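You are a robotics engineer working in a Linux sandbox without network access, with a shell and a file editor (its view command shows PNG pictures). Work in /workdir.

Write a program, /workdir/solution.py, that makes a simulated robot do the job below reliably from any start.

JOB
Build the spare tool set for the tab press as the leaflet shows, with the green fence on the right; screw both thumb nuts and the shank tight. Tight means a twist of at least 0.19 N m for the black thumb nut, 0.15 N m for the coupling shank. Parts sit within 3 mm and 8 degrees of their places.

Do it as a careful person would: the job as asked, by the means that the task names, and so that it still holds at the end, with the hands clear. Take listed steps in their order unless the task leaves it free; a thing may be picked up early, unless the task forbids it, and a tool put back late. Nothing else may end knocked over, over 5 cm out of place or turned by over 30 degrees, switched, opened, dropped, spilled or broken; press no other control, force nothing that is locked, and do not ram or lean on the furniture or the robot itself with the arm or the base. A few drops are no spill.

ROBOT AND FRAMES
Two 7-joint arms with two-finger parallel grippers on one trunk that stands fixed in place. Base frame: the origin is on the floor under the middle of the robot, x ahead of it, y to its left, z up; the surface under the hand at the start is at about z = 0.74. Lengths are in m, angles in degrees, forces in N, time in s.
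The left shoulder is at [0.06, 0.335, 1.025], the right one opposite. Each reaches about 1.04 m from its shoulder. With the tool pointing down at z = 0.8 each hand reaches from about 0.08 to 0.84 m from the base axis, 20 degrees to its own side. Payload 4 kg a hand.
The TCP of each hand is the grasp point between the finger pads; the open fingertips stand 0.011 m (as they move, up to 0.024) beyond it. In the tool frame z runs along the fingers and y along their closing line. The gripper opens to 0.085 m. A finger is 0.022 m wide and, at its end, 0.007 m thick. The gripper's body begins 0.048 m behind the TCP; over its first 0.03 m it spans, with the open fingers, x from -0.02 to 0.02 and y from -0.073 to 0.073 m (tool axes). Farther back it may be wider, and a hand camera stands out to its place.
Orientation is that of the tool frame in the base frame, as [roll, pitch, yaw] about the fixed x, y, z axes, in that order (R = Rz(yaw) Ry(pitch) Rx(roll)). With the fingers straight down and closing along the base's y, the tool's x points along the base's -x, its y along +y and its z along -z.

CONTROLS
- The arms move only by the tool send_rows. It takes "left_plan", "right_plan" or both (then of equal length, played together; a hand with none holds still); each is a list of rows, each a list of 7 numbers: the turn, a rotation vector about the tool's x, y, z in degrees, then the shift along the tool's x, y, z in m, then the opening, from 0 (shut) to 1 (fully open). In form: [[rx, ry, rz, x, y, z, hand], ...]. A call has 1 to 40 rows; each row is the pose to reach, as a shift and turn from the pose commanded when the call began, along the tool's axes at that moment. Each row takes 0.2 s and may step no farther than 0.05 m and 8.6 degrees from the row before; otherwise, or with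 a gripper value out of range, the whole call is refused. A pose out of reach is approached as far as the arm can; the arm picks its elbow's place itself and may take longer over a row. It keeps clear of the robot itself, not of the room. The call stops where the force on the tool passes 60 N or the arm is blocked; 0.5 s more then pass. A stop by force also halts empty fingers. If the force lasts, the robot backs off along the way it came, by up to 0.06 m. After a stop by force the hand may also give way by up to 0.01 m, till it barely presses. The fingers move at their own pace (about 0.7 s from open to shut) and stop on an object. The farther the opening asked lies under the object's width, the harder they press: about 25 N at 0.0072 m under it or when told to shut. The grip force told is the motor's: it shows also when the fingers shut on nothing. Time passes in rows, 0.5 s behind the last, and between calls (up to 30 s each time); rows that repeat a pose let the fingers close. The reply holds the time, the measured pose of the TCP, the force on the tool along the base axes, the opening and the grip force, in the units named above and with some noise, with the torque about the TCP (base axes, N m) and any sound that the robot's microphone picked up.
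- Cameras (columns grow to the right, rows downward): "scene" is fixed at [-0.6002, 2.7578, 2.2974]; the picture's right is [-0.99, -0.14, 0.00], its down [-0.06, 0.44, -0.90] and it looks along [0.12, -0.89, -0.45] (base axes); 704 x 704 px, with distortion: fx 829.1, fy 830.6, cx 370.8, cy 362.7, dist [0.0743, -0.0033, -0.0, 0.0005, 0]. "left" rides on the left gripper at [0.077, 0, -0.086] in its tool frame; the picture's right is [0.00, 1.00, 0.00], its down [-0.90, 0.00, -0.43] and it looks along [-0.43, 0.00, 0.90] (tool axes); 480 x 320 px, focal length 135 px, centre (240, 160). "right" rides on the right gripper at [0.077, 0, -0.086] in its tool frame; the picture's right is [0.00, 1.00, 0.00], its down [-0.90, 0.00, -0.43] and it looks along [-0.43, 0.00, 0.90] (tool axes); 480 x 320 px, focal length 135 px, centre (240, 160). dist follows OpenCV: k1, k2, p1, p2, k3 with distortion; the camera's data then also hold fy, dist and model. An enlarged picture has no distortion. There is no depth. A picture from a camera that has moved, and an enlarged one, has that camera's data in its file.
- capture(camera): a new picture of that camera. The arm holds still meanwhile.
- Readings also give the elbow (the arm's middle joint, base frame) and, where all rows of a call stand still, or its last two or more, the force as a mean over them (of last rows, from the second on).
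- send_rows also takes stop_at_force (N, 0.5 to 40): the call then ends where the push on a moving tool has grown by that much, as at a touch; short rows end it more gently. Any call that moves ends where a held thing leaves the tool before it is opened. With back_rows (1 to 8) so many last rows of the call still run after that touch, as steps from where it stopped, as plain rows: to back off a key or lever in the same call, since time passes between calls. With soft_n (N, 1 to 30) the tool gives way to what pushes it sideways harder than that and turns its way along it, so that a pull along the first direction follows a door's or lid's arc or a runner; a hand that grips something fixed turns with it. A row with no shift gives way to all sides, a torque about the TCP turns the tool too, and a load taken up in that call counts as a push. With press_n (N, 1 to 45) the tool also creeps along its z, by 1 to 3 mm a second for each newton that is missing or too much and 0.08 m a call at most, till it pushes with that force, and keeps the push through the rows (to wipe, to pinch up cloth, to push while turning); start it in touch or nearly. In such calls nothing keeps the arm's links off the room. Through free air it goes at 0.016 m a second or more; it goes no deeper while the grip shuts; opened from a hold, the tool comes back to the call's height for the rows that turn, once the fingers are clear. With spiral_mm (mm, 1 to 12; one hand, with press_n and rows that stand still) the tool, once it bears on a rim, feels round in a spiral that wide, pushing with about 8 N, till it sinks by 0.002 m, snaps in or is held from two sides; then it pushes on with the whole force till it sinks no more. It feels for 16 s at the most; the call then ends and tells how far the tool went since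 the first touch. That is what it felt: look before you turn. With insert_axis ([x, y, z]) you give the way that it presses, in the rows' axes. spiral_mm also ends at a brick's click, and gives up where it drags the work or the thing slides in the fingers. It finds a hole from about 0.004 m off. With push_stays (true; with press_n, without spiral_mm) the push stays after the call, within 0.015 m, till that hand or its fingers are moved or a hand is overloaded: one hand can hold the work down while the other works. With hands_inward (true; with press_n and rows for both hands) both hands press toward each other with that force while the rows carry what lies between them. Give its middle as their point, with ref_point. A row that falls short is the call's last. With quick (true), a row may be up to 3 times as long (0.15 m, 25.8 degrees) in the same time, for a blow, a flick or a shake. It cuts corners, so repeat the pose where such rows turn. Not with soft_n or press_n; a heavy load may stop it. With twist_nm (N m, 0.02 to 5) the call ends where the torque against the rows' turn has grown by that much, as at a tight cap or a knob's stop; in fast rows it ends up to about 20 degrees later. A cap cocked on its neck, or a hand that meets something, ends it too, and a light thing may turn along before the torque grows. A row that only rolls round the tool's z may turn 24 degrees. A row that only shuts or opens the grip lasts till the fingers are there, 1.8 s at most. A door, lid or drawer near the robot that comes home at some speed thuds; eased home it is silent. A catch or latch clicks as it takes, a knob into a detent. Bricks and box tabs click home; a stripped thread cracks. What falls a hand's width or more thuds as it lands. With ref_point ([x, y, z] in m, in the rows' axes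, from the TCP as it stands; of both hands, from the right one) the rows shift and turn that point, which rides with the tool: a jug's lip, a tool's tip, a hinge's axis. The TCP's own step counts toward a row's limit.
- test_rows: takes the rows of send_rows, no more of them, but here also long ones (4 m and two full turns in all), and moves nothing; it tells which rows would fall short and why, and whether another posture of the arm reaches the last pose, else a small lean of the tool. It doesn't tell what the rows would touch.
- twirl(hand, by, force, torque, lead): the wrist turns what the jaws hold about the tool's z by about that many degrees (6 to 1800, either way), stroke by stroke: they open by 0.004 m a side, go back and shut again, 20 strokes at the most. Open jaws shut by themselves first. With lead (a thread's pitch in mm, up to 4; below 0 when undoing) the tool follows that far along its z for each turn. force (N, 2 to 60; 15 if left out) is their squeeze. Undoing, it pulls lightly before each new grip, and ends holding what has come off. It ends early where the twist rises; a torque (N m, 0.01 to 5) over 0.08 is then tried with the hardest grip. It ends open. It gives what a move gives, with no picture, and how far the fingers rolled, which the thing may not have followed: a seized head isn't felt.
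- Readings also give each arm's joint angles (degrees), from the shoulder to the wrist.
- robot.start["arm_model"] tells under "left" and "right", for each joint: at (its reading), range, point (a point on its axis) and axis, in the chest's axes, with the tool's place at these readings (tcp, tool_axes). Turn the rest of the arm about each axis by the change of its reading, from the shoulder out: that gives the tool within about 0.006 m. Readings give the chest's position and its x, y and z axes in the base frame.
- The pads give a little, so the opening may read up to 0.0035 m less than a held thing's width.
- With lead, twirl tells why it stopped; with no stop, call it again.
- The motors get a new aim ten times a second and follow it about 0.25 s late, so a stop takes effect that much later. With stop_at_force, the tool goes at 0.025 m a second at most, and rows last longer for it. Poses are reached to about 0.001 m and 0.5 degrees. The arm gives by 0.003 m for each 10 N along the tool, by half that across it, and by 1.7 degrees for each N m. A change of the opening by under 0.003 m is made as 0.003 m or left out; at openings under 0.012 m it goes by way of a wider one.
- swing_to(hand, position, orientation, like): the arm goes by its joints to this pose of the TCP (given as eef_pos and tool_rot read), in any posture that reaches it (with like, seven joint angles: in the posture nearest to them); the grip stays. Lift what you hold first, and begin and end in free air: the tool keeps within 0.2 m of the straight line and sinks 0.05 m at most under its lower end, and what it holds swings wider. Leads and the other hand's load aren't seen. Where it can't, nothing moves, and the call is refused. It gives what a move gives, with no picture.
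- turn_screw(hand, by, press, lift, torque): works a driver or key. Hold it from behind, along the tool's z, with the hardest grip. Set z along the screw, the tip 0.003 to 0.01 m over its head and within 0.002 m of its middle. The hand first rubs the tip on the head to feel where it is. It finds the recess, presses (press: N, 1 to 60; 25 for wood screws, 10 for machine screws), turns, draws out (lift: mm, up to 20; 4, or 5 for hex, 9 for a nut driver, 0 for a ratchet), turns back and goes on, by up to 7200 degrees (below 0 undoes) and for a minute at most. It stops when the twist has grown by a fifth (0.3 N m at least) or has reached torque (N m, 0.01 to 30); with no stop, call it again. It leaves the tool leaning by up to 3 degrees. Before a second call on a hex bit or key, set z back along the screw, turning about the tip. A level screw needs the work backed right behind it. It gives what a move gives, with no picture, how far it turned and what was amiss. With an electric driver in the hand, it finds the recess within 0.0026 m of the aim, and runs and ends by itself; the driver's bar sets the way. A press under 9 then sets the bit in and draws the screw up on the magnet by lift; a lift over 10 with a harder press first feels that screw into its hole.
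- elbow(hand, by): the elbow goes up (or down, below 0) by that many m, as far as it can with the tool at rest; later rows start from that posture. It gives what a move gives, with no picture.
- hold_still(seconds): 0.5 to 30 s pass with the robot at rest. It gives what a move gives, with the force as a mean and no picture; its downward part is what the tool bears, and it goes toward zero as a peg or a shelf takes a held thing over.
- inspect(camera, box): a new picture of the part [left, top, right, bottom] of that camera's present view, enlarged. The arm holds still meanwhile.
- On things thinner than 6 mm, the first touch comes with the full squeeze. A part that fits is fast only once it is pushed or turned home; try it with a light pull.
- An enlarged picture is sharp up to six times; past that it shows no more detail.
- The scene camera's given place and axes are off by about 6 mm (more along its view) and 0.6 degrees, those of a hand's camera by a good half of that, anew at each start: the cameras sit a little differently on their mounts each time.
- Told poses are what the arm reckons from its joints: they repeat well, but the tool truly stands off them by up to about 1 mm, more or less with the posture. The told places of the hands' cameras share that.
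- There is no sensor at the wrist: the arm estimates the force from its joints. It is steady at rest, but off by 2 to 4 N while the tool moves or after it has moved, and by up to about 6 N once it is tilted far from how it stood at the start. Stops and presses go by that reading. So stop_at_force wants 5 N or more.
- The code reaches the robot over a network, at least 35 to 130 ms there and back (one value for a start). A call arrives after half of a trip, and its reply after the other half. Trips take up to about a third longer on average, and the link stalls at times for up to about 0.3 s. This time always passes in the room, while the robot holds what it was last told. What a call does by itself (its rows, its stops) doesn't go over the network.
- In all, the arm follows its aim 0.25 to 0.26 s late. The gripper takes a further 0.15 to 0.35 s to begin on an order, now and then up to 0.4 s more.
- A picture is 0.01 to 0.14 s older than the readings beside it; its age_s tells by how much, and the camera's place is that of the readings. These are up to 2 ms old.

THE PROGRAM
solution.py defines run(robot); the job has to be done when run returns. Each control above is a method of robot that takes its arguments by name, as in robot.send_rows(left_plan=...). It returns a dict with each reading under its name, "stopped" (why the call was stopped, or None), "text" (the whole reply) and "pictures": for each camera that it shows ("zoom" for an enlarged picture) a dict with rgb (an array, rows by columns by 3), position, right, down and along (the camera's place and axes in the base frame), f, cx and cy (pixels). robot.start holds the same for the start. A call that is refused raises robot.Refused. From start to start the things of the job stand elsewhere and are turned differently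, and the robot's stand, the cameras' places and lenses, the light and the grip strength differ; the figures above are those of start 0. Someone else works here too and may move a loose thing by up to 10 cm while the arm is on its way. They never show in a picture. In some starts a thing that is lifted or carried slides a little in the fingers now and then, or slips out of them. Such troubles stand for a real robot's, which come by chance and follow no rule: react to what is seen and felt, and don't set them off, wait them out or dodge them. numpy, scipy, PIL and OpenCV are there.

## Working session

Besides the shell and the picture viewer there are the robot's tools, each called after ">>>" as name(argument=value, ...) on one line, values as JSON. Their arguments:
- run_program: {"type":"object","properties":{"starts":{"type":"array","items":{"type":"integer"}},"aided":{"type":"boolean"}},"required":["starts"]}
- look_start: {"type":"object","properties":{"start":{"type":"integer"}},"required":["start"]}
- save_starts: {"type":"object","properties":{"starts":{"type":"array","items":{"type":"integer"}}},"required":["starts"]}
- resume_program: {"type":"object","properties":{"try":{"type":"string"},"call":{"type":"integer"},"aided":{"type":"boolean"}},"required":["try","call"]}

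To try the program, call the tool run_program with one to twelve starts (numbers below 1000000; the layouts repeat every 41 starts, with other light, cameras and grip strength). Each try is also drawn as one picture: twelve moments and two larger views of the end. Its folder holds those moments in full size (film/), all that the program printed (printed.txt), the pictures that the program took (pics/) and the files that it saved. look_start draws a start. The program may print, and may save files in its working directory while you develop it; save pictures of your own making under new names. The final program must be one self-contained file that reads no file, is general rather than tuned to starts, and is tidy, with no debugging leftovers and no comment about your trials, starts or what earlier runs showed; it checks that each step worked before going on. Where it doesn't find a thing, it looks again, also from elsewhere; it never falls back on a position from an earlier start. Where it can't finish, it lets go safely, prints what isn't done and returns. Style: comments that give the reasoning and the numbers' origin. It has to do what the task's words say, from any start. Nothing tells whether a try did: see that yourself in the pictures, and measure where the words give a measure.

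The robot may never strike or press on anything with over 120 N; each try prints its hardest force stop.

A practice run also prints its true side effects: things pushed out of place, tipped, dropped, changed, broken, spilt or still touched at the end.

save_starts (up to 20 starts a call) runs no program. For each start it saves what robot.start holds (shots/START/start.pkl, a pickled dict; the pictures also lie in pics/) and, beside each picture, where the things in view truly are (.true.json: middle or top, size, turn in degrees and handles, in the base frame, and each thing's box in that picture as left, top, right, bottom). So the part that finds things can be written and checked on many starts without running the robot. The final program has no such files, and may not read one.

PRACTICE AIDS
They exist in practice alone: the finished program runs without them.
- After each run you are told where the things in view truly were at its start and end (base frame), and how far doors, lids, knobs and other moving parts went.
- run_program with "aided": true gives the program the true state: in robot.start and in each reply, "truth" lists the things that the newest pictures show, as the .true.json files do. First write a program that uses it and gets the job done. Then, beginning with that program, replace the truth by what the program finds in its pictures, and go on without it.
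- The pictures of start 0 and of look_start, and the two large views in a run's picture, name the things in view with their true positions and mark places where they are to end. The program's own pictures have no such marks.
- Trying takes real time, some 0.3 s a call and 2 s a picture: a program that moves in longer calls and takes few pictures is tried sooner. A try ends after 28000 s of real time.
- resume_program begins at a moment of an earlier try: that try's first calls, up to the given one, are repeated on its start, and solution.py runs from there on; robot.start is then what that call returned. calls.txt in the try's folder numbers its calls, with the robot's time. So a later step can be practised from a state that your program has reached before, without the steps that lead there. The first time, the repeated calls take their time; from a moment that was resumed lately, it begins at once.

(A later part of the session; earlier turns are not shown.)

```bash
cd /workdir; cat src/f_arm.py; cat src/d_parts.py
```

```text
# ---------------------------------------------------------------------------------------------
# An arm with its hand and camera
# ---------------------------------------------------------------------------------------------

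UPPER_ARM, FOREARM, HAND = 420.8, 314.3, 309.5   # from the arm model; the hand from the wrist to the TCP
STRETCH = 729                                    # shoulder to wrist, 6 mm short of a straight arm
OPEN = 85.0
CLEAR = TABLE + 125                              # things travel this high: the finished set is 107 tall
SCATTER = np.diag(np.square([0.4] * 3 + [0.15] * 3))     # of the arm's landings about the commanded pose


@functools.lru_cache(None)
def hand_points(width):
    """Points on the faces of the hand, in the tool's frame, from pictures by the other hand."""
    tip, pad, boxes = tip_depth(width), width / 2, []
    for side in (1, -1):
        boxes += [(2.5, (-11, 11), (side * pad, side * (pad + 7)), (tip - 38, tip)),
                  (3, (-10, 10), (side * (pad + 7), side * (pad + 13)), (tip - 42, tip - 6)),
                  (5, (-15, 15), (side * pad, side * (pad + 29)), (tip - 60, tip - 42))]
    links = min(74, pad + 54)
    boxes += [(6, (-20, 20), (-links + 14, links - 14), (-100, -48)), (6, (-12, 12), (-links, links), (-95, -58)),
              (8, (-56, 38), (-38, 38), (-200, -82)), (8, (38, 100), (-22, 22), (-125, -78)),   # body, camera
              (12, (-47, 82), (-47, 47), (-330, -125))]
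    points = []
    for gap, *sides in boxes:
        axes = [np.linspace(a, b, int(abs(b - a) / gap) + 2) for a, b in sides]
        box = np.stack(np.meshgrid(*axes, indexing="ij"), -1)
        inner = np.zeros(box.shape[:3], bool)
        inner[1:-1, 1:-1, 1:-1] = True
        points.append(box[~inner])
    return np.vstack(points)


class Arm:
    def __init__(self, robot, name, side):
        self.robot, self.name, self.side = robot, name, side
        start = robot.start
        joint = np.array(start["arm_model"][name]["point"][1])
        self.shoulder = 1000 * (start["chest position"] + joint @ np.array(start["chest axes"]))
        self.focal = start["pictures"][name]["f"]
        self.mount = MOUNT.copy()
        self.reply = start
        self.aim = self.commanded = self.pose    # where it's meant to be, and the pose that rows start from
        self.doubt = SCATTER                     # the covariance of the latter, which the robot doesn't tell
        self.opening = OPEN
        self.load = None                         # the held part's shape and its pose in the tool's frame
        self.parked = False
        self.base = None                         # as this arm sees it; the arms disagree by up to 2 mm

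    @property
    def pose(self):
        R = Rotation.from_euler("xyz", self.reply[self.name + "_tool_rot"], degrees=True).as_matrix()
        return pose(1000 * np.array(self.reply[self.name + "_eef_pos"]), R)

    @property
    def width(self):
        return 1000 * self.reply[self.name + "_gripper_width"]

    def wrist(self, T):
        return T[:3, 3] - HAND * T[:3, 2] - self.shoulder

    def attitude(self, T):
        """The tool's lean from straight down and its roll. The roll is counted on through the
        range of the last joint, which ends where the camera points back at the shoulder."""
        lean, out = swing(-Z, T[:3, 2]), heading(self.wrist(T))
        roll = heading(turn(-lean) @ T[:3, :3] @ -X)
        return np.r_[lean, out + (roll - out) % 360]

    def strain(self, T):
        """How awkward the pose is with the elbow up: near 0 if it's easy, infinite if out of reach."""
        wrist = self.wrist(T)
        far, hinge = norm(wrist), unit(np.cross(Z, wrist))
        if not 290 < far <= STRETCH or T[1, 3] * self.side < -260:
            return np.inf
        bend = np.degrees(np.arccos((far ** 2 + FOREARM ** 2 - UPPER_ARM ** 2) / (2 * far * FOREARM)))
        forearm = turn(hinge, bend) @ unit(wrist)
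        R = np.array([np.cross(hinge, forearm), hinge, forearm]) @ T[:3, :3]
        sign = np.copysign(1, R[0, 2])
        twist, flex = heading(sign * R[:, 2]), angle_between(forearm, T[:3, 2])
        last = heading(sign * R[2] * (1, -1, 0))
        roll = 180 + heading(wrist) - self.attitude(T)[3]
        if flex > 110 or max(abs(last), abs(roll)) > 155 or abs(last - roll) > 120:    # limits: 117 and 175
            return np.inf
        return (max(0, far - 680) / 50 + max(0, abs(last) - 110) / 45 + (twist / 60) ** 2 + max(0, 25 - flex) / 15
                + max(0, -T[1, 3] * self.side) / 150)

    def within_reach(self, T):
        """The pose, leaning about the TCP as far as the arm needs."""
        for _ in range(240):
            if norm(self.wrist(T)) <= STRETCH:
                break
            towards = swing(T[:3, 2], T[:3, 3] - self.shoulder)
            T = pose(T[:3, 3], turn(unit(towards), 0.25) @ T[:3, :3])
        return T

    @property
    def holding(self):
        return self.opening == 0 and self.width > 2

    def call(self, control, **arguments):
        """Gives why the call was stopped, or None."""
        self.parked = False
        try:
            self.reply = getattr(self.robot, control)(**arguments)
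        except self.robot.Refused as refusal:
            raise Trouble(f"{control} was refused: {refusal}")
        return self.reply["stopped"]

    def restart(self):
        """Takes the measured pose for the commanded one, after the robot has moved by its own lights."""
        self.aim = self.commanded = self.pose
        self.doubt = 100 * SCATTER

    def carry_on(self, T):
        """Notes that the rows have led to T. An error in the turn shifts the tool more the farther it goes."""
        spread = np.eye(6)
        spread[:3, 3:] = np.radians(np.cross(np.eye(3), (T - self.commanded)[:3, 3])).T
        self.doubt = spread @ self.doubt @ spread.T + SCATTER / 200
        self.aim = self.commanded = T

    def settle(self):
        """Learns about the commanded pose from a landing in free air (a Kalman filter's update)."""
        off = np.r_[(self.pose - self.commanded)[:3, 3], turn_of(self.pose[:3, :3] @ self.commanded[:3, :3].T)]
        if off @ np.linalg.solve(self.doubt + SCATTER, off) > 60:
            self.doubt = 100 * SCATTER
        gain = self.doubt @ np.linalg.inv(self.doubt + SCATTER)
        self.commanded = nudged(self.commanded, gain @ off, pose(self.commanded[:3, 3]))
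        self.doubt = self.doubt - gain @ self.doubt

    def play(self, poses, **options):
        """Goes through the poses, one a row. Tells whether a touch that was asked for ended it."""
        while poses:
            rows, before = [], np.zeros(3)
            for T in poses[:40]:
                step = inv(self.commanded) @ T
                turned = turn_of(step[:3, :3])
                if rows and norm(turned - before) > 8.5:     # a row's limit; a new call counts from 0 again
                    break
                rows.append([*turned.tolist(), *(step[:3, 3] / 1000).tolist(), float(self.opening / OPEN)])
                before = turned
            stopped = self.call("send_rows", **{self.name + "_plan": rows}, **options)
            if stopped and "on the row's line" in stopped:
                return True
            if stopped or "press_n" in options:
                self.restart()
                if not options or "left the tool" in (stopped or ""):
                    raise Trouble(f"the {self.name} arm was {stopped}")
                return bool(stopped)
            self.carry_on(poses[len(rows) - 1])
            poses = poses[len(rows):]
        return False

    def move(self, *goals):
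        """Goes through the goals in straight lines, in free air."""
        rows, path = [self.commanded], [self.aim]
        for goal in goals:
            a, b = np.r_[path[-1][:3, 3], self.attitude(path[-1])], np.r_[goal[:3, 3], self.attitude(goal)]
            path = [self.within_reach(pose(q[:3], turn(q[3:6]) @ turn(Z, q[6]) @ DOWN))
                    for q in np.linspace(a, b, int(max(norm((b - a)[:3]) / 6, norm((b - a)[3:]))) + 2)[1:]]
            for T, following in zip(path, path[1:]):
                if np.any(np.greater(distance(rows[-1], following), (45, 8.2))):
                    rows.append(T)
            rows += path[-1:] * 2                # the arm lags, and would cut the corner
        self.play(rows[1:])
        if np.any(np.greater(distance(self.pose, self.aim), (12, 3))):
            self.restart()
            raise Trouble(f"the {self.name} arm fell short of its goal")
        self.settle()

    def raised(self, T):
        """The pose, high enough for the hand and its load to pass over everything on the bench."""
        points = hand_points(round(self.opening))
        if self.load:
            points = np.vstack([points, apply(self.load[1], self.load[0].points())])
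        return shifted(T, Z * max(0, CLEAR - apply(T, points)[:, 2].min()))

    def travel(self, goal):
        """Goes up, across and down to the goal."""
        self.move(self.raised(self.aim), self.raised(goal), goal)

    def feel(self, shift, force, slow=()):
        """Goes straight on till it meets that force. Rows are short at the distances `slow`, where a touch
        is likely, since the arm stops 0.25 s late. Returns how far it went."""
        start, length, ways = self.aim, norm(shift), [0]
        while ways[-1] < length:
            ways.append(min(length, ways[-1] + (1.5 if any(-6 < ways[-1] - s < 2 for s in slow) else 5)))
        touched = self.play([shifted(start, unit(shift) * way) for way in ways[1:]], stop_at_force=force)
        went = (self.pose - start)[:3, 3] @ unit(shift)
        if touched:
            self.carry_on(shifted(start, unit(shift) * went))
            self.doubt[:3, :3] += np.outer(unit(shift), unit(shift))
        return went

    def grip(self, opening):
        self.opening = float(np.clip(opening, 0, OPEN))
        self.play([self.aim] * 3)

    def swing(self, goal, joints):
        """Goes to the goal by its joints, into the posture nearest to those joint angles."""
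        angles = Rotation.from_matrix(goal[:3, :3]).as_euler("xyz", degrees=True)
        self.call("swing_to", hand=self.name, position=(goal[:3, 3] / 1000).tolist(), orientation=angles.tolist(),
                  like=list(joints))
        self.restart()

    def rise(self, height):
        """Goes straight up to that height, whatever the state of its wrist."""
        rise = max(0, height - self.aim[2, 3])
        self.play([self.within_reach(shifted(self.aim, z * Z)) for z in np.linspace(0, rise, int(rise / 20) + 2)[1:]])

    def park(self):
        """Goes to its own side, out of the other arm's way, and into a posture with the elbow up."""
        if not self.parked:
            self.rise(TABLE + 220)               # a swing may sink by 50 mm
            self.swing(pose((330, 520 * self.side, 1000), turn(Z, 200 * self.side) @ DOWN), (-35, 10, 0, 110, 0, 60, 0))
            self.parked = True

    def look(self, points=None, box=(0, 0, 480, 320)):
        """An enlarged picture of the points, or of that box of the camera's view."""
        if points is not None:
            q = apply(inv(self.pose @ self.mount), points)
            uv = (self.focal * q[:, :2] / np.maximum(q[:, 2:], 1) + SIZE / 2).clip(0, SIZE)
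            half = SIZE / 2 * max(1 / 6, *(np.ptp(uv, axis=0) / SIZE))      # it's sharp up to six times
            middle = ((uv.min(0) + uv.max(0)) / 2).clip(half, SIZE - half)
            box = np.r_[middle - half, middle + half].clip(0, np.tile(SIZE, 2)).tolist()
        picture = self.robot.inspect(camera=self.name, box=list(box))["pictures"]["zoom"]
        return View(picture, self.pose[:3, 3], self.width, self.mount)


# ---------------------------------------------------------------------------------------------
# The parts. Sizes were measured in close pictures; order and places are those of the leaflet.
# ---------------------------------------------------------------------------------------------

# A colour is a hue as (red - green, blue - green) / (red + green + blue), the shares of it that occur
# and its greatest brightness (the mat's is 1). Sheen pales a hue; steel takes on some of the mat's.
MAT = ((-0.11, 0.105), (0.8, 1.4), 9)
GREY = (MAT[0], (0, 0.3), 9)
BLACK = (MAT[0], (0, 0.3), 1.1)
SMOKE = ((-0.035, -0.075), (0.5, 1.4), 1.2)
SMOKY_MAT = ((-0.085, 0), (0.6, 1.2), 0.9)       # the mat as the guard's faces mirror it
YELLOW, GREEN, ORANGE, BROWN, RED = ((hue, (0.4, 1.4), 9) for hue in (
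    (0.035, -0.24), (-0.165, -0.115), (0.26, -0.16), (0.31, -0.11), (0.42, 0)))

SAME = np.eye(3)
ON_SIDE, ON_END, OVER = turn(X, 90), turn(Y, 90), turn(X, 180)
HALF_TURN = [SAME, turn(Z, 180)]
ROUND = [turn(Z, a) for a in range(0, 360, 15)]
BLOCK, TUBE = (turns + [R @ OVER for R in turns] for turns in (HALF_TURN, ROUND))

# Where the fingers can take a part: the middle between them, their closing line, the width there, and
# how far the fingertips go beyond that middle.
Pinch = collections.namedtuple("Pinch", "middle line width beyond")


class Kind:
    """A kind of part, in the frame in which it is built in.

    alike    the turns that leave it the same
    rests    how it can lie on the mat; the first is how it is laid out
    pinches  the first is the one that has room in the tool set
    """

    def __init__(self, name, shape, tint, alike, rests, pinches):
        self.name, self.shape, self.tint, self.alike = name, shape, tint, alike
        self.rests = [pose((0, 0, TABLE - (shape.points() @ R[2]).min()), R) for R in rests]
        self.sought = list(self.rests)
        self.pinches = [Pinch(*pinch) for pinch in pinches]
        self.spread = FLAT                       # how unsure its pose is, given its rest
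        self.seeds = [pose(R=R) for R in HALF_TURN[:1 + (len(alike) == 1)]]      # changes to try on a rough pose

    def nearest(self, T, to):
        """Pose T, turned within the part's symmetry so that it is closest to the pose `to`."""
        R = max(self.alike, key=lambda R: np.trace(to[:3, :3].T @ T[:3, :3] @ R))
        if len(self.alike) >= len(ROUND):
            R = R @ turn(Z, -heading(to[:3, :3].T @ T[:3, :3] @ R @ X))
        return T @ pose(R=R)


def bar(name, size, tint, holes, beyond, rests=(SAME, ON_SIDE), **more):
    """A plain block, taken across its width. To be turned off its side it is taken by its ends, where a
    finger that leans by 45 degrees is 1 mm off the mat both before and after."""
    length, width, height = size
    pinches = [((0, 0, 0), Y, width, beyond), ((0, 8.8 - width / 2, 8.8 - height / 2), X, length, 0)]
    return Kind(name, block(*size, holes, **more), tint, BLOCK, rests, pinches[:1 + (length < 80)])


PINS = ((16, 0), (-16, 0))
BASE = Kind("tool base", base_shape(), GREY, [SAME], [], [])
BASE.rests = [pose((0, 0, TABLE))]
BASE_BOX = list(itertools.product((-92, 92), (-67, 67), (0, 15)))          # what a picture of it takes in
# The fingertips end 1.3 mm or more over the pocket's walls and over whatever a part is laid on.
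INSULATOR = Kind("insulator", insulator_shape(), YELLOW, HALF_TURN, (SAME, ON_SIDE, turn(Y, 156)),
                 [((0, 0, 6), X, 3.7, 3.3), ((0, 0, -8), Y, 23, 4), ((0, 0, -8), X, 76.2, 4)])
ANVIL = bar("anvil", (34.8, 22.8, 15.7), GREY, (), -0.7, (SAME, ON_SIDE, ON_END))
RISER = bar("riser bar", (51.9, 19.8, 11), GREY, PINS, 4)
BED = bar("bed", (156, 58, 10), BROWN, itertools.product((58, -58), (16, -16)), 1.5, [SAME], radius=3.55)
STOP = bar("end stop", (56, 24.8, 8), BLACK, PINS, 2.6)
FENCE = bar("side fence", (56, 24.8, 8), GREEN, PINS, 2.6)
CLAMP = bar("slotted clamp", (50, 19, 7), ORANGE, [(0, 0)], 2.1, slot=16)
NUT = Kind("thumb nut", nut_shape(), BLACK, ROUND, (SAME, OVER, ON_SIDE), [((0, 0, 1.5), Y, 24.9, 5)])
SLEEVE = Kind("sleeve", tube(10, 5.4, 45), RED, TUBE, (SAME, ON_SIDE), [((0, 0, 9), Y, 20, 9)])
RAM = Kind("ram plate", ram_shape(), GREY, [SAME], (SAME, ON_SIDE, turn(X, -90), turn(X, 150)),
           [((0, 0, 0), Y, 27.8, 7), ((42.5, -28, -2), X, 10, 9), ((-42.5, -28, -2), X, 10, 9)])   # or a bracket
SHANK = Kind("shank", shank_shape(), GREY, ROUND, (ON_SIDE, SAME, OVER), [((0, 0, 3), Y, 24.8, 8)])
# The guard is taken off its middle, so that the finger behind it misses the shank; if it lies flat, by its edges.
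GUARD = Kind("guard", block(86, 3.8, 50), SMOKE, BLOCK, (SAME, ON_SIDE),
             [((27, 0, 16), Y, 3.8, 9), ((27, 0, 0), Z, 50, 2)])
GUARD.sought.insert(0, shifted(GUARD.rests[0], 4 * Z))       # on its holder's floor
RAM.spread = FREE                                # it lies on a cradle, on other parts or tipped over
RAM.seeds = [pose(R=R @ turn(X, a)) for R in HALF_TURN for a in (20, 0, -22, -45, -68)]
SHANK.seeds = [pose(R=R) for R in ROUND[::2]]    # it mirrors the mat, so its outline tells little
GUARD.seeds = [pose((x, 0, 0)) for x in (0, -7, 7)]          # from above, its ends are easily mistaken


def in_holder(kind, T):
    return kind is RAM or (kind is GUARD and T[2, 3] > TABLE + 27)


# A step: the part, its place in the base's frame, and from how high over that place it has to come
# straight down (the pocket's walls, the pins, the posts or the brackets).
Step = collections.namedtuple("Step", "kind place drop")
ACROSS = turn(Z, 90)
STEPS = [Step(kind, pose((x, y, z), R), drop) for kind, xs, y, z, R, drop in (
    (INSULATOR, [0], 36, 26, SAME, 11),
    (ANVIL, [-20.7, 20.7], 36, 29, SAME, 15),    # 0.7 outward: the walls have a lead-in, the fin has none
    (RISER, [-58, 58], -14, 21.5, ACROSS, 44),
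    (BED, [0], -14, 32, SAME, 33),
    (STOP, [-58], -14, 41, ACROSS, 23),
    (FENCE, [58], -14, 41, ACROSS, 23),
    (CLAMP, [-58, 58], -14, 48.5, ACROSS, 15),
    (NUT, [-58, 58], -30, 59, SAME, 8),
    (SLEEVE, [-64, 64], 36, 38.5, SAME, 68),
    (RAM, [0], 36, 68, SAME, 23),
    (SHANK, [0], 36, 91, SAME, 8.5),
    (GUARD, [0], 16.7, 78, SAME, 22)) for x in xs]
```

```bash
cd /workdir; cat src/g_bench.py; cat dev/x_guard.py; cat build.sh; grep -n "def tip_depth" -A12 src/*.py; grep -n "TABLE =" src/*.py
```

```text
# ---------------------------------------------------------------------------------------------
# What is where on the bench, and how to take hold of it
# ---------------------------------------------------------------------------------------------

class Part:
    def __init__(self, kind, T, merit=1.0, spread=None):
        self.kind, self.T, self.merit, self.spread = kind, T, merit, spread or kind.spread
        self.doubted = False                     # a close look didn't convince, but nothing better was found

    @property
    def thing(self):
        return self.kind.shape, self.T

    def holds(self, other):
        return self.kind.shape.holds(apply(inv(self.T), other.T[:3, 3]), 1)


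def cells(points, cell=CELL):
    """The rows and columns of a map of the bench that lie under the points."""
    index = np.round((points[..., :2].clip(BENCH[:2], np.array(BENCH[2:]) - 2 * cell) - BENCH[:2]) / cell).astype(int)
    return index[..., 1], index[..., 0]


def grown(heights, radius):
    return cv2.dilate(heights, cv2.getStructuringElement(cv2.MORPH_ELLIPSE, (2 * radius + 1,) * 2))


def height_map(things, cell=CELL):
    """How high the (shape, pose)s stand over the mat."""
    heights = np.zeros(grid(BENCH, cell).shape[:2], np.float32)
    solids = [apply(T, corners) for shape, T in things for corners in shape.corners]
    for corners in sorted(solids, key=lambda corners: corners[:, 2].max()):
        outline = ((corners[:, :2] - BENCH[:2]) / cell * 16).astype(np.int32)
        cv2.fillConvexPoly(heights, cv2.convexHull(outline), float(corners[:, 2].max() - TABLE), shift=4)
    return heights


def lies_on(upper, lower):
    """Whether the one (shape, pose) lies over the other, by more than the maps can be off."""
    top = height_map([lower])
    return np.count_nonzero((height_map([upper]) > top + 3) & (grown(-top, 1) < 0)) > 8


def clutter_map(views):
    """How high things may stand: as high as no view sees the mat through them."""
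    xy = grid(BENCH)
    heights, standing = np.zeros(xy.shape[:2], np.float32), True
    for z in range(3, 64, 10):
        standing = standing & ~(plan_view(views, xy, TABLE + z, MAT) > 0.4).any(0)
        heights[cv2.morphologyEx(standing.astype(np.uint8), cv2.MORPH_OPEN, np.ones((3, 3))) > 0] = z + 5
    # What is wide and higher still is taken to lean away as the leaflets do, at 58 degrees.
    slope = 30 + 1.6 * CELL * cv2.distanceTransform((heights > 0).astype(np.uint8), cv2.DIST_L2, 5)
    return np.where(standing, slope, np.minimum(heights, slope))


def without(heights, things):
    """The clutter apart from the known things."""
    heights = heights.copy()
    for shape, T in things:
        # Under a part that is off the mat there is its holder: in nobody's way, but no free ground either.
        near = grown(height_map([(shape, T)]), 5) > 0
        heights[near] = heights[near].clip(max=float(apply(T, shape.points())[:, 2].min() > TABLE + 2.5))
    return heights


BLOCKED = 50                                     # the cost of a way that isn't worth trying; an easy one has 0 to 5


class Room:
    """Tells how close the hand comes to the table, the known things and the clutter."""

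    def __init__(self, things, clutter):
        known = height_map(things, 1.0)
        self.tight, self.wide, self.clutter = grown(known, 1), grown(known, 5), grown(clutter, 1)

    def cost(self, T, opening):
        """0 with room to spare, BLOCKED or more if the hand would touch something known."""
        hand = hand_points(round(opening))
        points = apply(T, hand)
        fine, over = cells(points, 1.0), points[:, 2] - TABLE
        touching = np.count_nonzero(self.tight[fine] > over - 0.6)
        # Low clutter is measured, not guessed, and a point of the hand's body stands for much more than a finger's.
        weights = np.where((hand[:, 2] < -48) & (over < 60), 36, 1)
        return (BLOCKED * (touching > 0) + 0.3 * np.sqrt(touching)
                + 0.1 * np.sqrt(np.count_nonzero(self.wide[fine] > over))
                + 0.25 * np.sqrt(weights[self.clutter[cells(points)] > over + 2].sum()))


# A grasp: the pinch, the tool's pose in the part's frame, that pose once the pads have brought the part
# into line with them, and whether the part can be built in as it is then held.
Grasp = collections.namedtuple("Grasp", "pinch tool settled final")
STEEPEST = 62                                    # at more of a lean the wrist comes near the table


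def lean_of(T):
    return angle_between(T[:3, 2], -Z)


def backed(T, way):
    return shifted(T, -way * T[:3, 2])


def grasps(kind, T):
    """The ways to take a part that lies at T, each with what speaks against it."""
    found, floor = {}, max(TABLE, apply(T, kind.shape.points())[:, 2].min())
    for pinch, R, sign, tilt in itertools.product(kind.pinches, kind.alike, (1, -1), range(0, 360, 15)):
        line = sign * pinch.line
        along = turn(line, tilt) @ (X if line[2] else -Z)
        tool = pose(R=R) @ pose(pinch.middle, np.array([np.cross(line, along), line, along]).T)
        if lean_of(T @ tool) <= STEEPEST and abs((T @ tool)[2, 1]) < 0.8:
            key, final = (pinch.width, *tool.round(2).ravel() + 0), tilt == 0 and pinch is kind.pinches[0]
            if final or key not in found:
                found[key] = pinch, tool, final
    for pinch, middle, final in found.values():
        tip, half = tip_depth(pinch.width), pinch.width / 2 + 8
        # The hand may also lean across the pads: to reach farther, or to keep a finger off the table.
        level = abs((T @ middle)[2, 1]) < 0.1
        for skew in (0, 6, -6, 12, -12, 18, -18, 24, -24) if level or len(kind.alike) < len(ROUND) else [0]:
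            tool = middle @ pose(R=turn(X, skew))
            corners = apply(T @ tool, [(x, y, pinch.beyond) for x in (-11, 11) for y in (-half, half)])
            short = max(0, floor + 1.2 - corners[:, 2].min()) / max(0.3, -(T @ tool)[2, 2])
            if short < max(1, pinch.beyond + 3.5) and lean_of(T @ tool) <= STEEPEST:
                depth = tip - pinch.beyond + short
                cost = (lean_of(T @ tool) / 40) ** 2 + (3 + abs(skew) / 3 if skew else 0) + short / 8
                yield cost, Grasp(pinch, backed(tool, depth), backed(middle, depth), final)


def grips_well(kind, grasp):
    """Whether each pad bears on the part, with the rest of the hand clear of it."""
    width, tip = grasp.pinch.width, tip_depth(grasp.pinch.width)

    def bearing(T, depths):
        pad = np.stack(np.meshgrid(range(-10, 11, 2), width / 2 - np.array(depths), tip - np.arange(1, 20, 2)), -1)
        return min(kind.shape.holds(apply(T, pad * (1, side, 1))).any(0).sum() for side in (1, -1))

    # Of pads that lean, the higher one may pass over a flat part; it needs 4 mm of it, or 22 of these points.
    caught = distance(grasp.tool, grasp.settled)[1] < 1 or bearing(grasp.tool, [1, 3, 5]) >= 22
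    return (caught and bearing(grasp.settled, [1.6]) >= 6
            and not kind.shape.holds(apply(grasp.settled, hand_points(round(width + 3)))).any())


def openings(pinch):
    return [min(OPEN, pinch.width + spare) for spare in (14, 7)]


# A way to handle a part. The goal is the tool's pose at the end: in the tool set, or `aside` on the mat.
Way = collections.namedtuple("Way", "cost part arm grasp opening goal aside", defaults=(None, False))


def cheapest(ways):
    return min(ways, key=lambda way: way.cost, default=Way(np.inf, *[None] * 4))


def bad_omen(T, failures):
    """What it costs that the tool has already failed in a pose like T; less with its camera on the other side."""
    return sum(BLOCKED / (2 if T[:, 1] @ F[:, 1] > 0 else 5) for F in failures
               if norm((T - F)[:3, 3]) < 12 and abs(T[:, 1] @ F[:, 1]) > 0.98 and T[:, 2] @ F[:, 2] > 0.98)


def ways_to_take(arms, part, room, failures):
    """The ways in which an arm can take the part, best first."""
    ways = []
    for cost, grasp in grasps(part.kind, part.T):
        T = part.T @ grasp.tool
        strains = [max(arm.strain(T), arm.strain(shifted(T, 30 * Z)), arm.strain(backed(T, 30))) for arm in arms]
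        if min(strains) < np.inf and grips_well(part.kind, grasp):
            crowding, opening = min((room.cost(T, o) + 0.5 * i, o) for i, o in enumerate(openings(grasp.pinch)))
            cost += crowding + bad_omen(T, failures)
            ways += [Way(cost + strain, part, arm, grasp, opening) for arm, strain in zip(arms, strains)
                     if strain < np.inf]
    return sorted(ways, key=lambda way: way.cost)


@functools.lru_cache(None)
def upright_grasps(kind):
    """The grasps that a part is built in with."""
    return [grasp for cost, grasp in grasps(kind, pose(1000 * Z)) if grasp.final and cost < 0.1]


@functools.lru_cache(None)
def turning_grasps(kind, rest):
    """Some grasps that lean towards the top of a part in that rest, so that they can turn it up."""
    T = kind.rests[rest]
    found = [grasp for _, grasp in grasps(kind, T) if lean_of(T @ grasp.tool) < 50 and abs((T @ grasp.tool)[2, 1]) < 0.1
             and min(lean_of(pose(R=R) @ grasp.tool) for R in kind.alike) < uprightness(kind, T) - 28]
    return found[::len(found) // 14 + 1]


def way_to_build(arm, grasp, step, base, room):
    """The cost and the tool's pose for building the part in, as the grasp holds it."""
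    best = np.inf, None
    for R in step.kind.alike if grasp.final else ():
        T = base @ step.place @ pose(R=R) @ grasp.settled
        if lean_of(T) < 5:
            cost = max(arm.strain(T), arm.strain(shifted(T, (step.drop + 10) * Z)))
            if cost < best[0]:
                # Some places are so narrow that the maps can't tell; there this only picks the best turn.
                best = min(best, (cost + room.cost(T, grasp.pinch.width + 4) / 16, T), key=lambda b: b[0])
    return best


def free_space(heights):
    """A map of how far it is to the nearest thing."""
    return CELL * cv2.distanceTransform((heights == 0).astype(np.uint8), cv2.DIST_L2, 5)


def free_spots(kind, things, clutter):
    """A few level poses on the mat, in front of both arms, around which the part would have room."""
    space = free_space(np.maximum(height_map(things), clutter))
    outline, spots = kind.shape.points() * (1, 1, 0), []
    outline = np.vstack([outline, outline * 0.5, outline * (0, 1, 0)])
    for xy in grid((290, -260, 660, 261), 20).reshape(-1, 2):
        for yaw in range(0, 180, 30):
            spot = pose((*xy, 0), turn(Z, yaw))
            spots.append((min(space[cells(apply(spot, outline))].min(), 55) - norm(xy - (450, 0)) / 20, spot))
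    chosen = []
    for _, spot in sorted(spots, key=lambda s: -s[0])[:400]:
        if len(chosen) < 14 and all(np.any(np.greater(distance(spot, other), (70, 20))) for other in chosen):
            chosen.append(spot)
    return [spot @ pose(R=R) for spot in chosen for R in HALF_TURN]


def way_to_push(arms, part, fixed, loose, clutter, failures):
    """The best way for the shut fingers to push a part that they can't grip into the open and into easy reach.
    It may slide along what is fixed, and shove other loose parts, the lower the better."""
    heights = np.maximum(height_map(fixed), clutter)
    room, itself = Room(fixed + loose, clutter), Room([part.thing], clutter * 0)
    space, middle = free_space(heights), part.T[:3, 3]
    outline = apply(part.T, part.kind.shape.samples[:, :3])
    floor, lengths, ways = max(TABLE, outline[:, 2].min()), np.arange(0, 140, 5), []
    resistance = np.where(-grown(-heights, 1) > floor - TABLE + 3, 1, height_map(loose) / 200)
    for angle in heading(part.T[:3, 0]) + np.arange(0, 360, 22.5):
        ahead, across, _ = turn(Z, angle).T
        hits = resistance[cells(outline + lengths[:, None, None] * ahead)].sum(1)
        ends = middle + lengths[:, None] * ahead
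        costs = (np.maximum.accumulate(hits) - hits[0] + lengths / 50 + norm(ends[:, :2] - (450, 0)) / 100
                 + (part.kind.pinches[0].width / 2 + 25 - space[cells(ends)]).clip(0)      # a finger needs 25 mm
                 + (np.min([norm((ends - arm.shoulder)[:, :2]) for arm in arms], 0) - STRETCH + 40).clip(0) / 8)
        best = 4 + costs[4:].argmin()
        behind = ((middle - outline) @ ahead)[abs((outline - middle) @ across) < 14].max(initial=0) + 17
        track = [(middle + (way - behind) * ahead) * (1, 1, 0) + (floor + 2) * Z
                 for way in np.linspace(0, lengths[best] + 5, 7)]
        for arm, roll in itertools.product(arms, (90, 180, 270)):    # from behind, the camera would see only fingers
            # The hand leans as far as the farther end needs. The fingertips' lowest edge does the pushing,
            # and that is up to 13 mm nearer than their middle.
            reaches = [at + tip_depth(0) * Z + 13 * unit((at - arm.shoulder) * (1, 1, 0)) for at in track[::6]]
            R = max((arm.within_reach(pose(at, turn(Z, angle + roll) @ DOWN)) for at in reaches), key=lean_of)[:3, :3]
            corners = np.array([R @ (x, y, tip_depth(0)) for x in (-11, 11) for y in (-7, 7)])
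            lowest = corners[:, 2].min()
            path = [pose(at - np.r_[corners[corners[:, 2] < lowest + 2, :2].mean(0), lowest], R) for at in track]
            cost = costs[best] + max(map(arm.strain, path[::3])) + lean_of(path[0]) / 3 + bad_omen(path[0], failures)
            if cost < cheapest(ways).cost:
                cost += max(itself.cost(path[0], 0), *(room.cost(T, 0) for T in path))
                ways.append(Way(cost, part, arm, Grasp(None, inv(part.T) @ path[0], None, False), 0, path[-1], True))
    return cheapest(ways)


def uprightness(kind, T):
    """By how many degrees a part that lies at T has to be turned up to be built in."""
    return min(angle_between(T[:3, :3] @ R @ Z, Z) for R in kind.alike)



class _Done(Exception): pass
def _guard_run(robot):
    tr = robot.start['truth']; j = _job[0] = Job(robot)
    far = [t for t in tr if t['name'] == 'slotted clamp' and t['centre'][0] > 0.87]
    def stop(self, way, step, guesses):
        arm = way.arm
        if not far and not _drops:
            _drops[0] = 1; rng = np.random.default_rng(int(abs(self.base[0, 3] * 100)))
            f = rng.uniform(0.25, 0.8); xy = way.part.T[:2, 3] * (1 - f) + f * self.base[:2, 3]
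            arm.travel(arm.raised(pose((*xy, 800), turn(X, 6) @ arm.aim[:3, :3]))); arm.grip(OPEN); arm.load = None; LOG('DROP at', xy.round())
            raise Trouble('injected drop')
        arm.travel(shifted(way.goal, 40 * Z)); self.see_held(arm, step.kind, guesses); raise _Done
    Job.build_in = stop
    if far:
        STEPS[:] = [s for s in STEPS if s.kind in (CLAMP, GUARD)]
        ts, wt = Job.take_stock, Job.ways_to_take
        def take_stock(self, views):
            ts(self, views); self.loose = [p for p in self.loose if p.kind is not CLAMP or p.T[1, 3] > -60]
        Job.take_stock = take_stock
        Job.ways_to_take = lambda self, part: [] if part.kind is CLAMP and part.T[0, 3] > 865 else wt(self, part)
    else:
        STEPS[:] = STEPS[-1:]
    try: j.do(STEPS[0])
    except _Done: LOG('EXPERIMENT OK'); _print('OK')
    except Trouble as e: _print('failed', e)
_run = _guard_run
#!/bin/bash
# ./build.sh final | ./build.sh dev "dict(stop=3)" [extra.py]
cd /workdir
if [ "$1" = final ]; then cat src/*.py > solution.py; else (cat src/*.py; echo; echo "DEV = ${2:-dict()}"; cat dev/tail.py $3) > solution.py; fi
python3 -m py_compile solution.py && wc -l solution.py
src/c_vision.py:11:def tip_depth(width):
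src/c_vision.py-12-    """How far the fingertips stand beyond the TCP. They swing on 57 mm links, 11 mm out when open."""
src/c_vision.py-13-    return 11 + np.sqrt(57.15 ** 2 - (width / 2 - 5.3) ** 2) - 43.4
src/c_vision.py-14-
src/c_vision.py-15-
src/c_vision.py-16-def finger_shape(width):
src/c_vision.py-17-    """What the hand hides from its own camera, in the tool's frame."""
src/c_vision.py-18-    shape, tip = Shape(), tip_depth(width)
src/c_vision.py-19-    for side in (1, -1):
src/c_vision.py-20-        for x, thick, z in ((11, 7.5, (tip - 20, tip)), (11, 13, (tip - 40, tip - 8)), (19, 34, (-70, tip - 38))):
src/c_vision.py-21-            shape.solid(rectangle((-x, x), (side * width / 2, side * (width / 2 + thick))), *z)
src/c_vision.py-22-    shape.solid(rectangle((-21, 21), (-75, 75)), -80, -42)
src/c_vision.py-23-    return shape
src/a_head.py:14:TABLE = 740.0                        # height of the mat, as the task gives it
```

```bash
cd /workdir; ls runs | tail -12; grep -n -i "guard" runs/026_start0/log.txt | head -40; cat dev/x_drop.py
```

```text
025_start20
025_start38
025_start5
025_start9
026_start0
026_start10
026_start13
026_start15
026_start17
026_start5
026_start8
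026_start9
41:   guard [748. 261. 769.] yaw 105 up 0 m 0.61
42:plan [1s] === 0 guard c1.6 aside=0 from [748. 261. 769.] l [  0.  -0.   0. 285.] w4 skew 0 to [578.  34. 849.] [ 0.  0. -0. 81.]
44:    merit v66 guard 0.55 at [748.8 260.2 769. ] up 0 moved 0.7
47:    merit v69 guard 0.55 at [748.9 260.1 769. ] up 0 moved 0.1
58:PRINT guard: injected drop
80:   guard [646. 195. 742.] yaw 135 up 90 m 0.75
81:   truth smoked guard [646, 195, 742] yaw -45.0 tilt 90
82:plan [0s] === 0 guard c34.5 aside=1 from [646. 195. 742.] l [ -0.   0.   0. 135.] w50 skew 0 to [310. -53. 762.] [ 0.  0. -0. 90.]
86:    merit v115 guard 0.79 at [646.7 194.7 741.9] up 90 moved 0.7
89:    merit v118 guard 0.76 at [646.6 194.6 741.9] up 90 moved 0.1
95:TROUBLE pick the fingers shut on 0 mm, not on the guard
96:PRINT guard: the fingers shut on 0 mm, not on the guard
118:   guard [648. 196. 742.] yaw 135 up 90 m 0.74
119:   truth smoked guard [648, 196, 742] yaw -45.0 tilt 90
120:plan [0s] === 0 guard c45.0 aside=1 from [648. 196. 742.] l [  0.   0.  -0. 315.] w50 skew 0 to [310. 113. 762.] [ 0. -0.  0. 90.]
124:    merit v163 guard 0.61 at [647.7 195.5 741.9] up 90 moved 0.4
127:    merit v166 guard 0.54 at [647.7 195.5 741.9] up 90 moved 0.0
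133:TROUBLE pick the fingers shut on 0 mm, not on the guard
134:PRINT guard: the fingers shut on 0 mm, not on the guard
156:   guard [648. 196. 742.] yaw 135 up 90 m 0.72
157:   truth smoked guard [648, 196, 742] yaw -45.0 tilt 90
158:plan [1s] === 0 guard c3.0 aside=1 from [648. 196. 742.] l [ -0.  -0.   0. 135.] PUSH to [660. 208. 767.] [  0.  -0.   0. 135.]
162:    merit v211 guard 0.37 at [647.3 195.6 741.9] up 90 moved 0.4
165:    merit v214 guard 0.40 at [647.2 195.7 741.9] up 90 moved 0.1

class _Done(Exception): pass
def _drop_run(robot):
    tr = robot.start['truth']; j = _job[0] = Job(robot)
    b = [t for t in tr if t['name'] == 'tool base'][0]['centre']
    table = DEV['kinds']; name = min(table, key=lambda k: np.hypot(k[0] - b[0], k[1] - b[1]))[2]
    def stop(self, way, step, guesses):
        arm = way.arm
        if not _drops:
            _drops[0] = 1; rng = np.random.default_rng(int(abs(self.base[0, 3] * 100)))
            space = free_space(np.maximum(height_map(self.things()), self.clutter)); G = grid((380, -200, 760, 300), 10).reshape(-1, 2)
            xy = G[np.argmax(space[cells(G)].clip(max=70) - norm(G - way.part.T[:2, 3]) / 20)]
            R = arm.aim[:3, :3] @ turn(X, 40 if name == 'guard' else 20) 
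            arm.travel(arm.raised(pose((*xy, 800), R))); arm.grip(OPEN); arm.load = None; LOG('DROP at', xy.round())
            raise Trouble('injected drop')
        arm.travel(shifted(way.goal, 40 * Z)); self.see_held(arm, step.kind, guesses); raise _Done
    Job.build_in = stop
    STEPS[:] = [s for s in STEPS if s.kind.name == name]
    if name == 'thumb nut':
        pl = Job.plan
        def plan(self, step):
            if _drops: self.loose = [p for p in self.loose if all(norm(p.T[:2, 3] - o) > 12 for o in _other)]
            w = pl(self, step)
            if not _drops: _other[:] = [p.T[:2, 3] for p in self.loose if p is not w.part]
            return w
        _other = []; Job.plan = plan
    try: j.do(STEPS[0])
    except _Done: LOG('EXPERIMENT OK'); _print('OK', name)
    except Trouble as e: _print('failed', e)
_run = _drop_run
```

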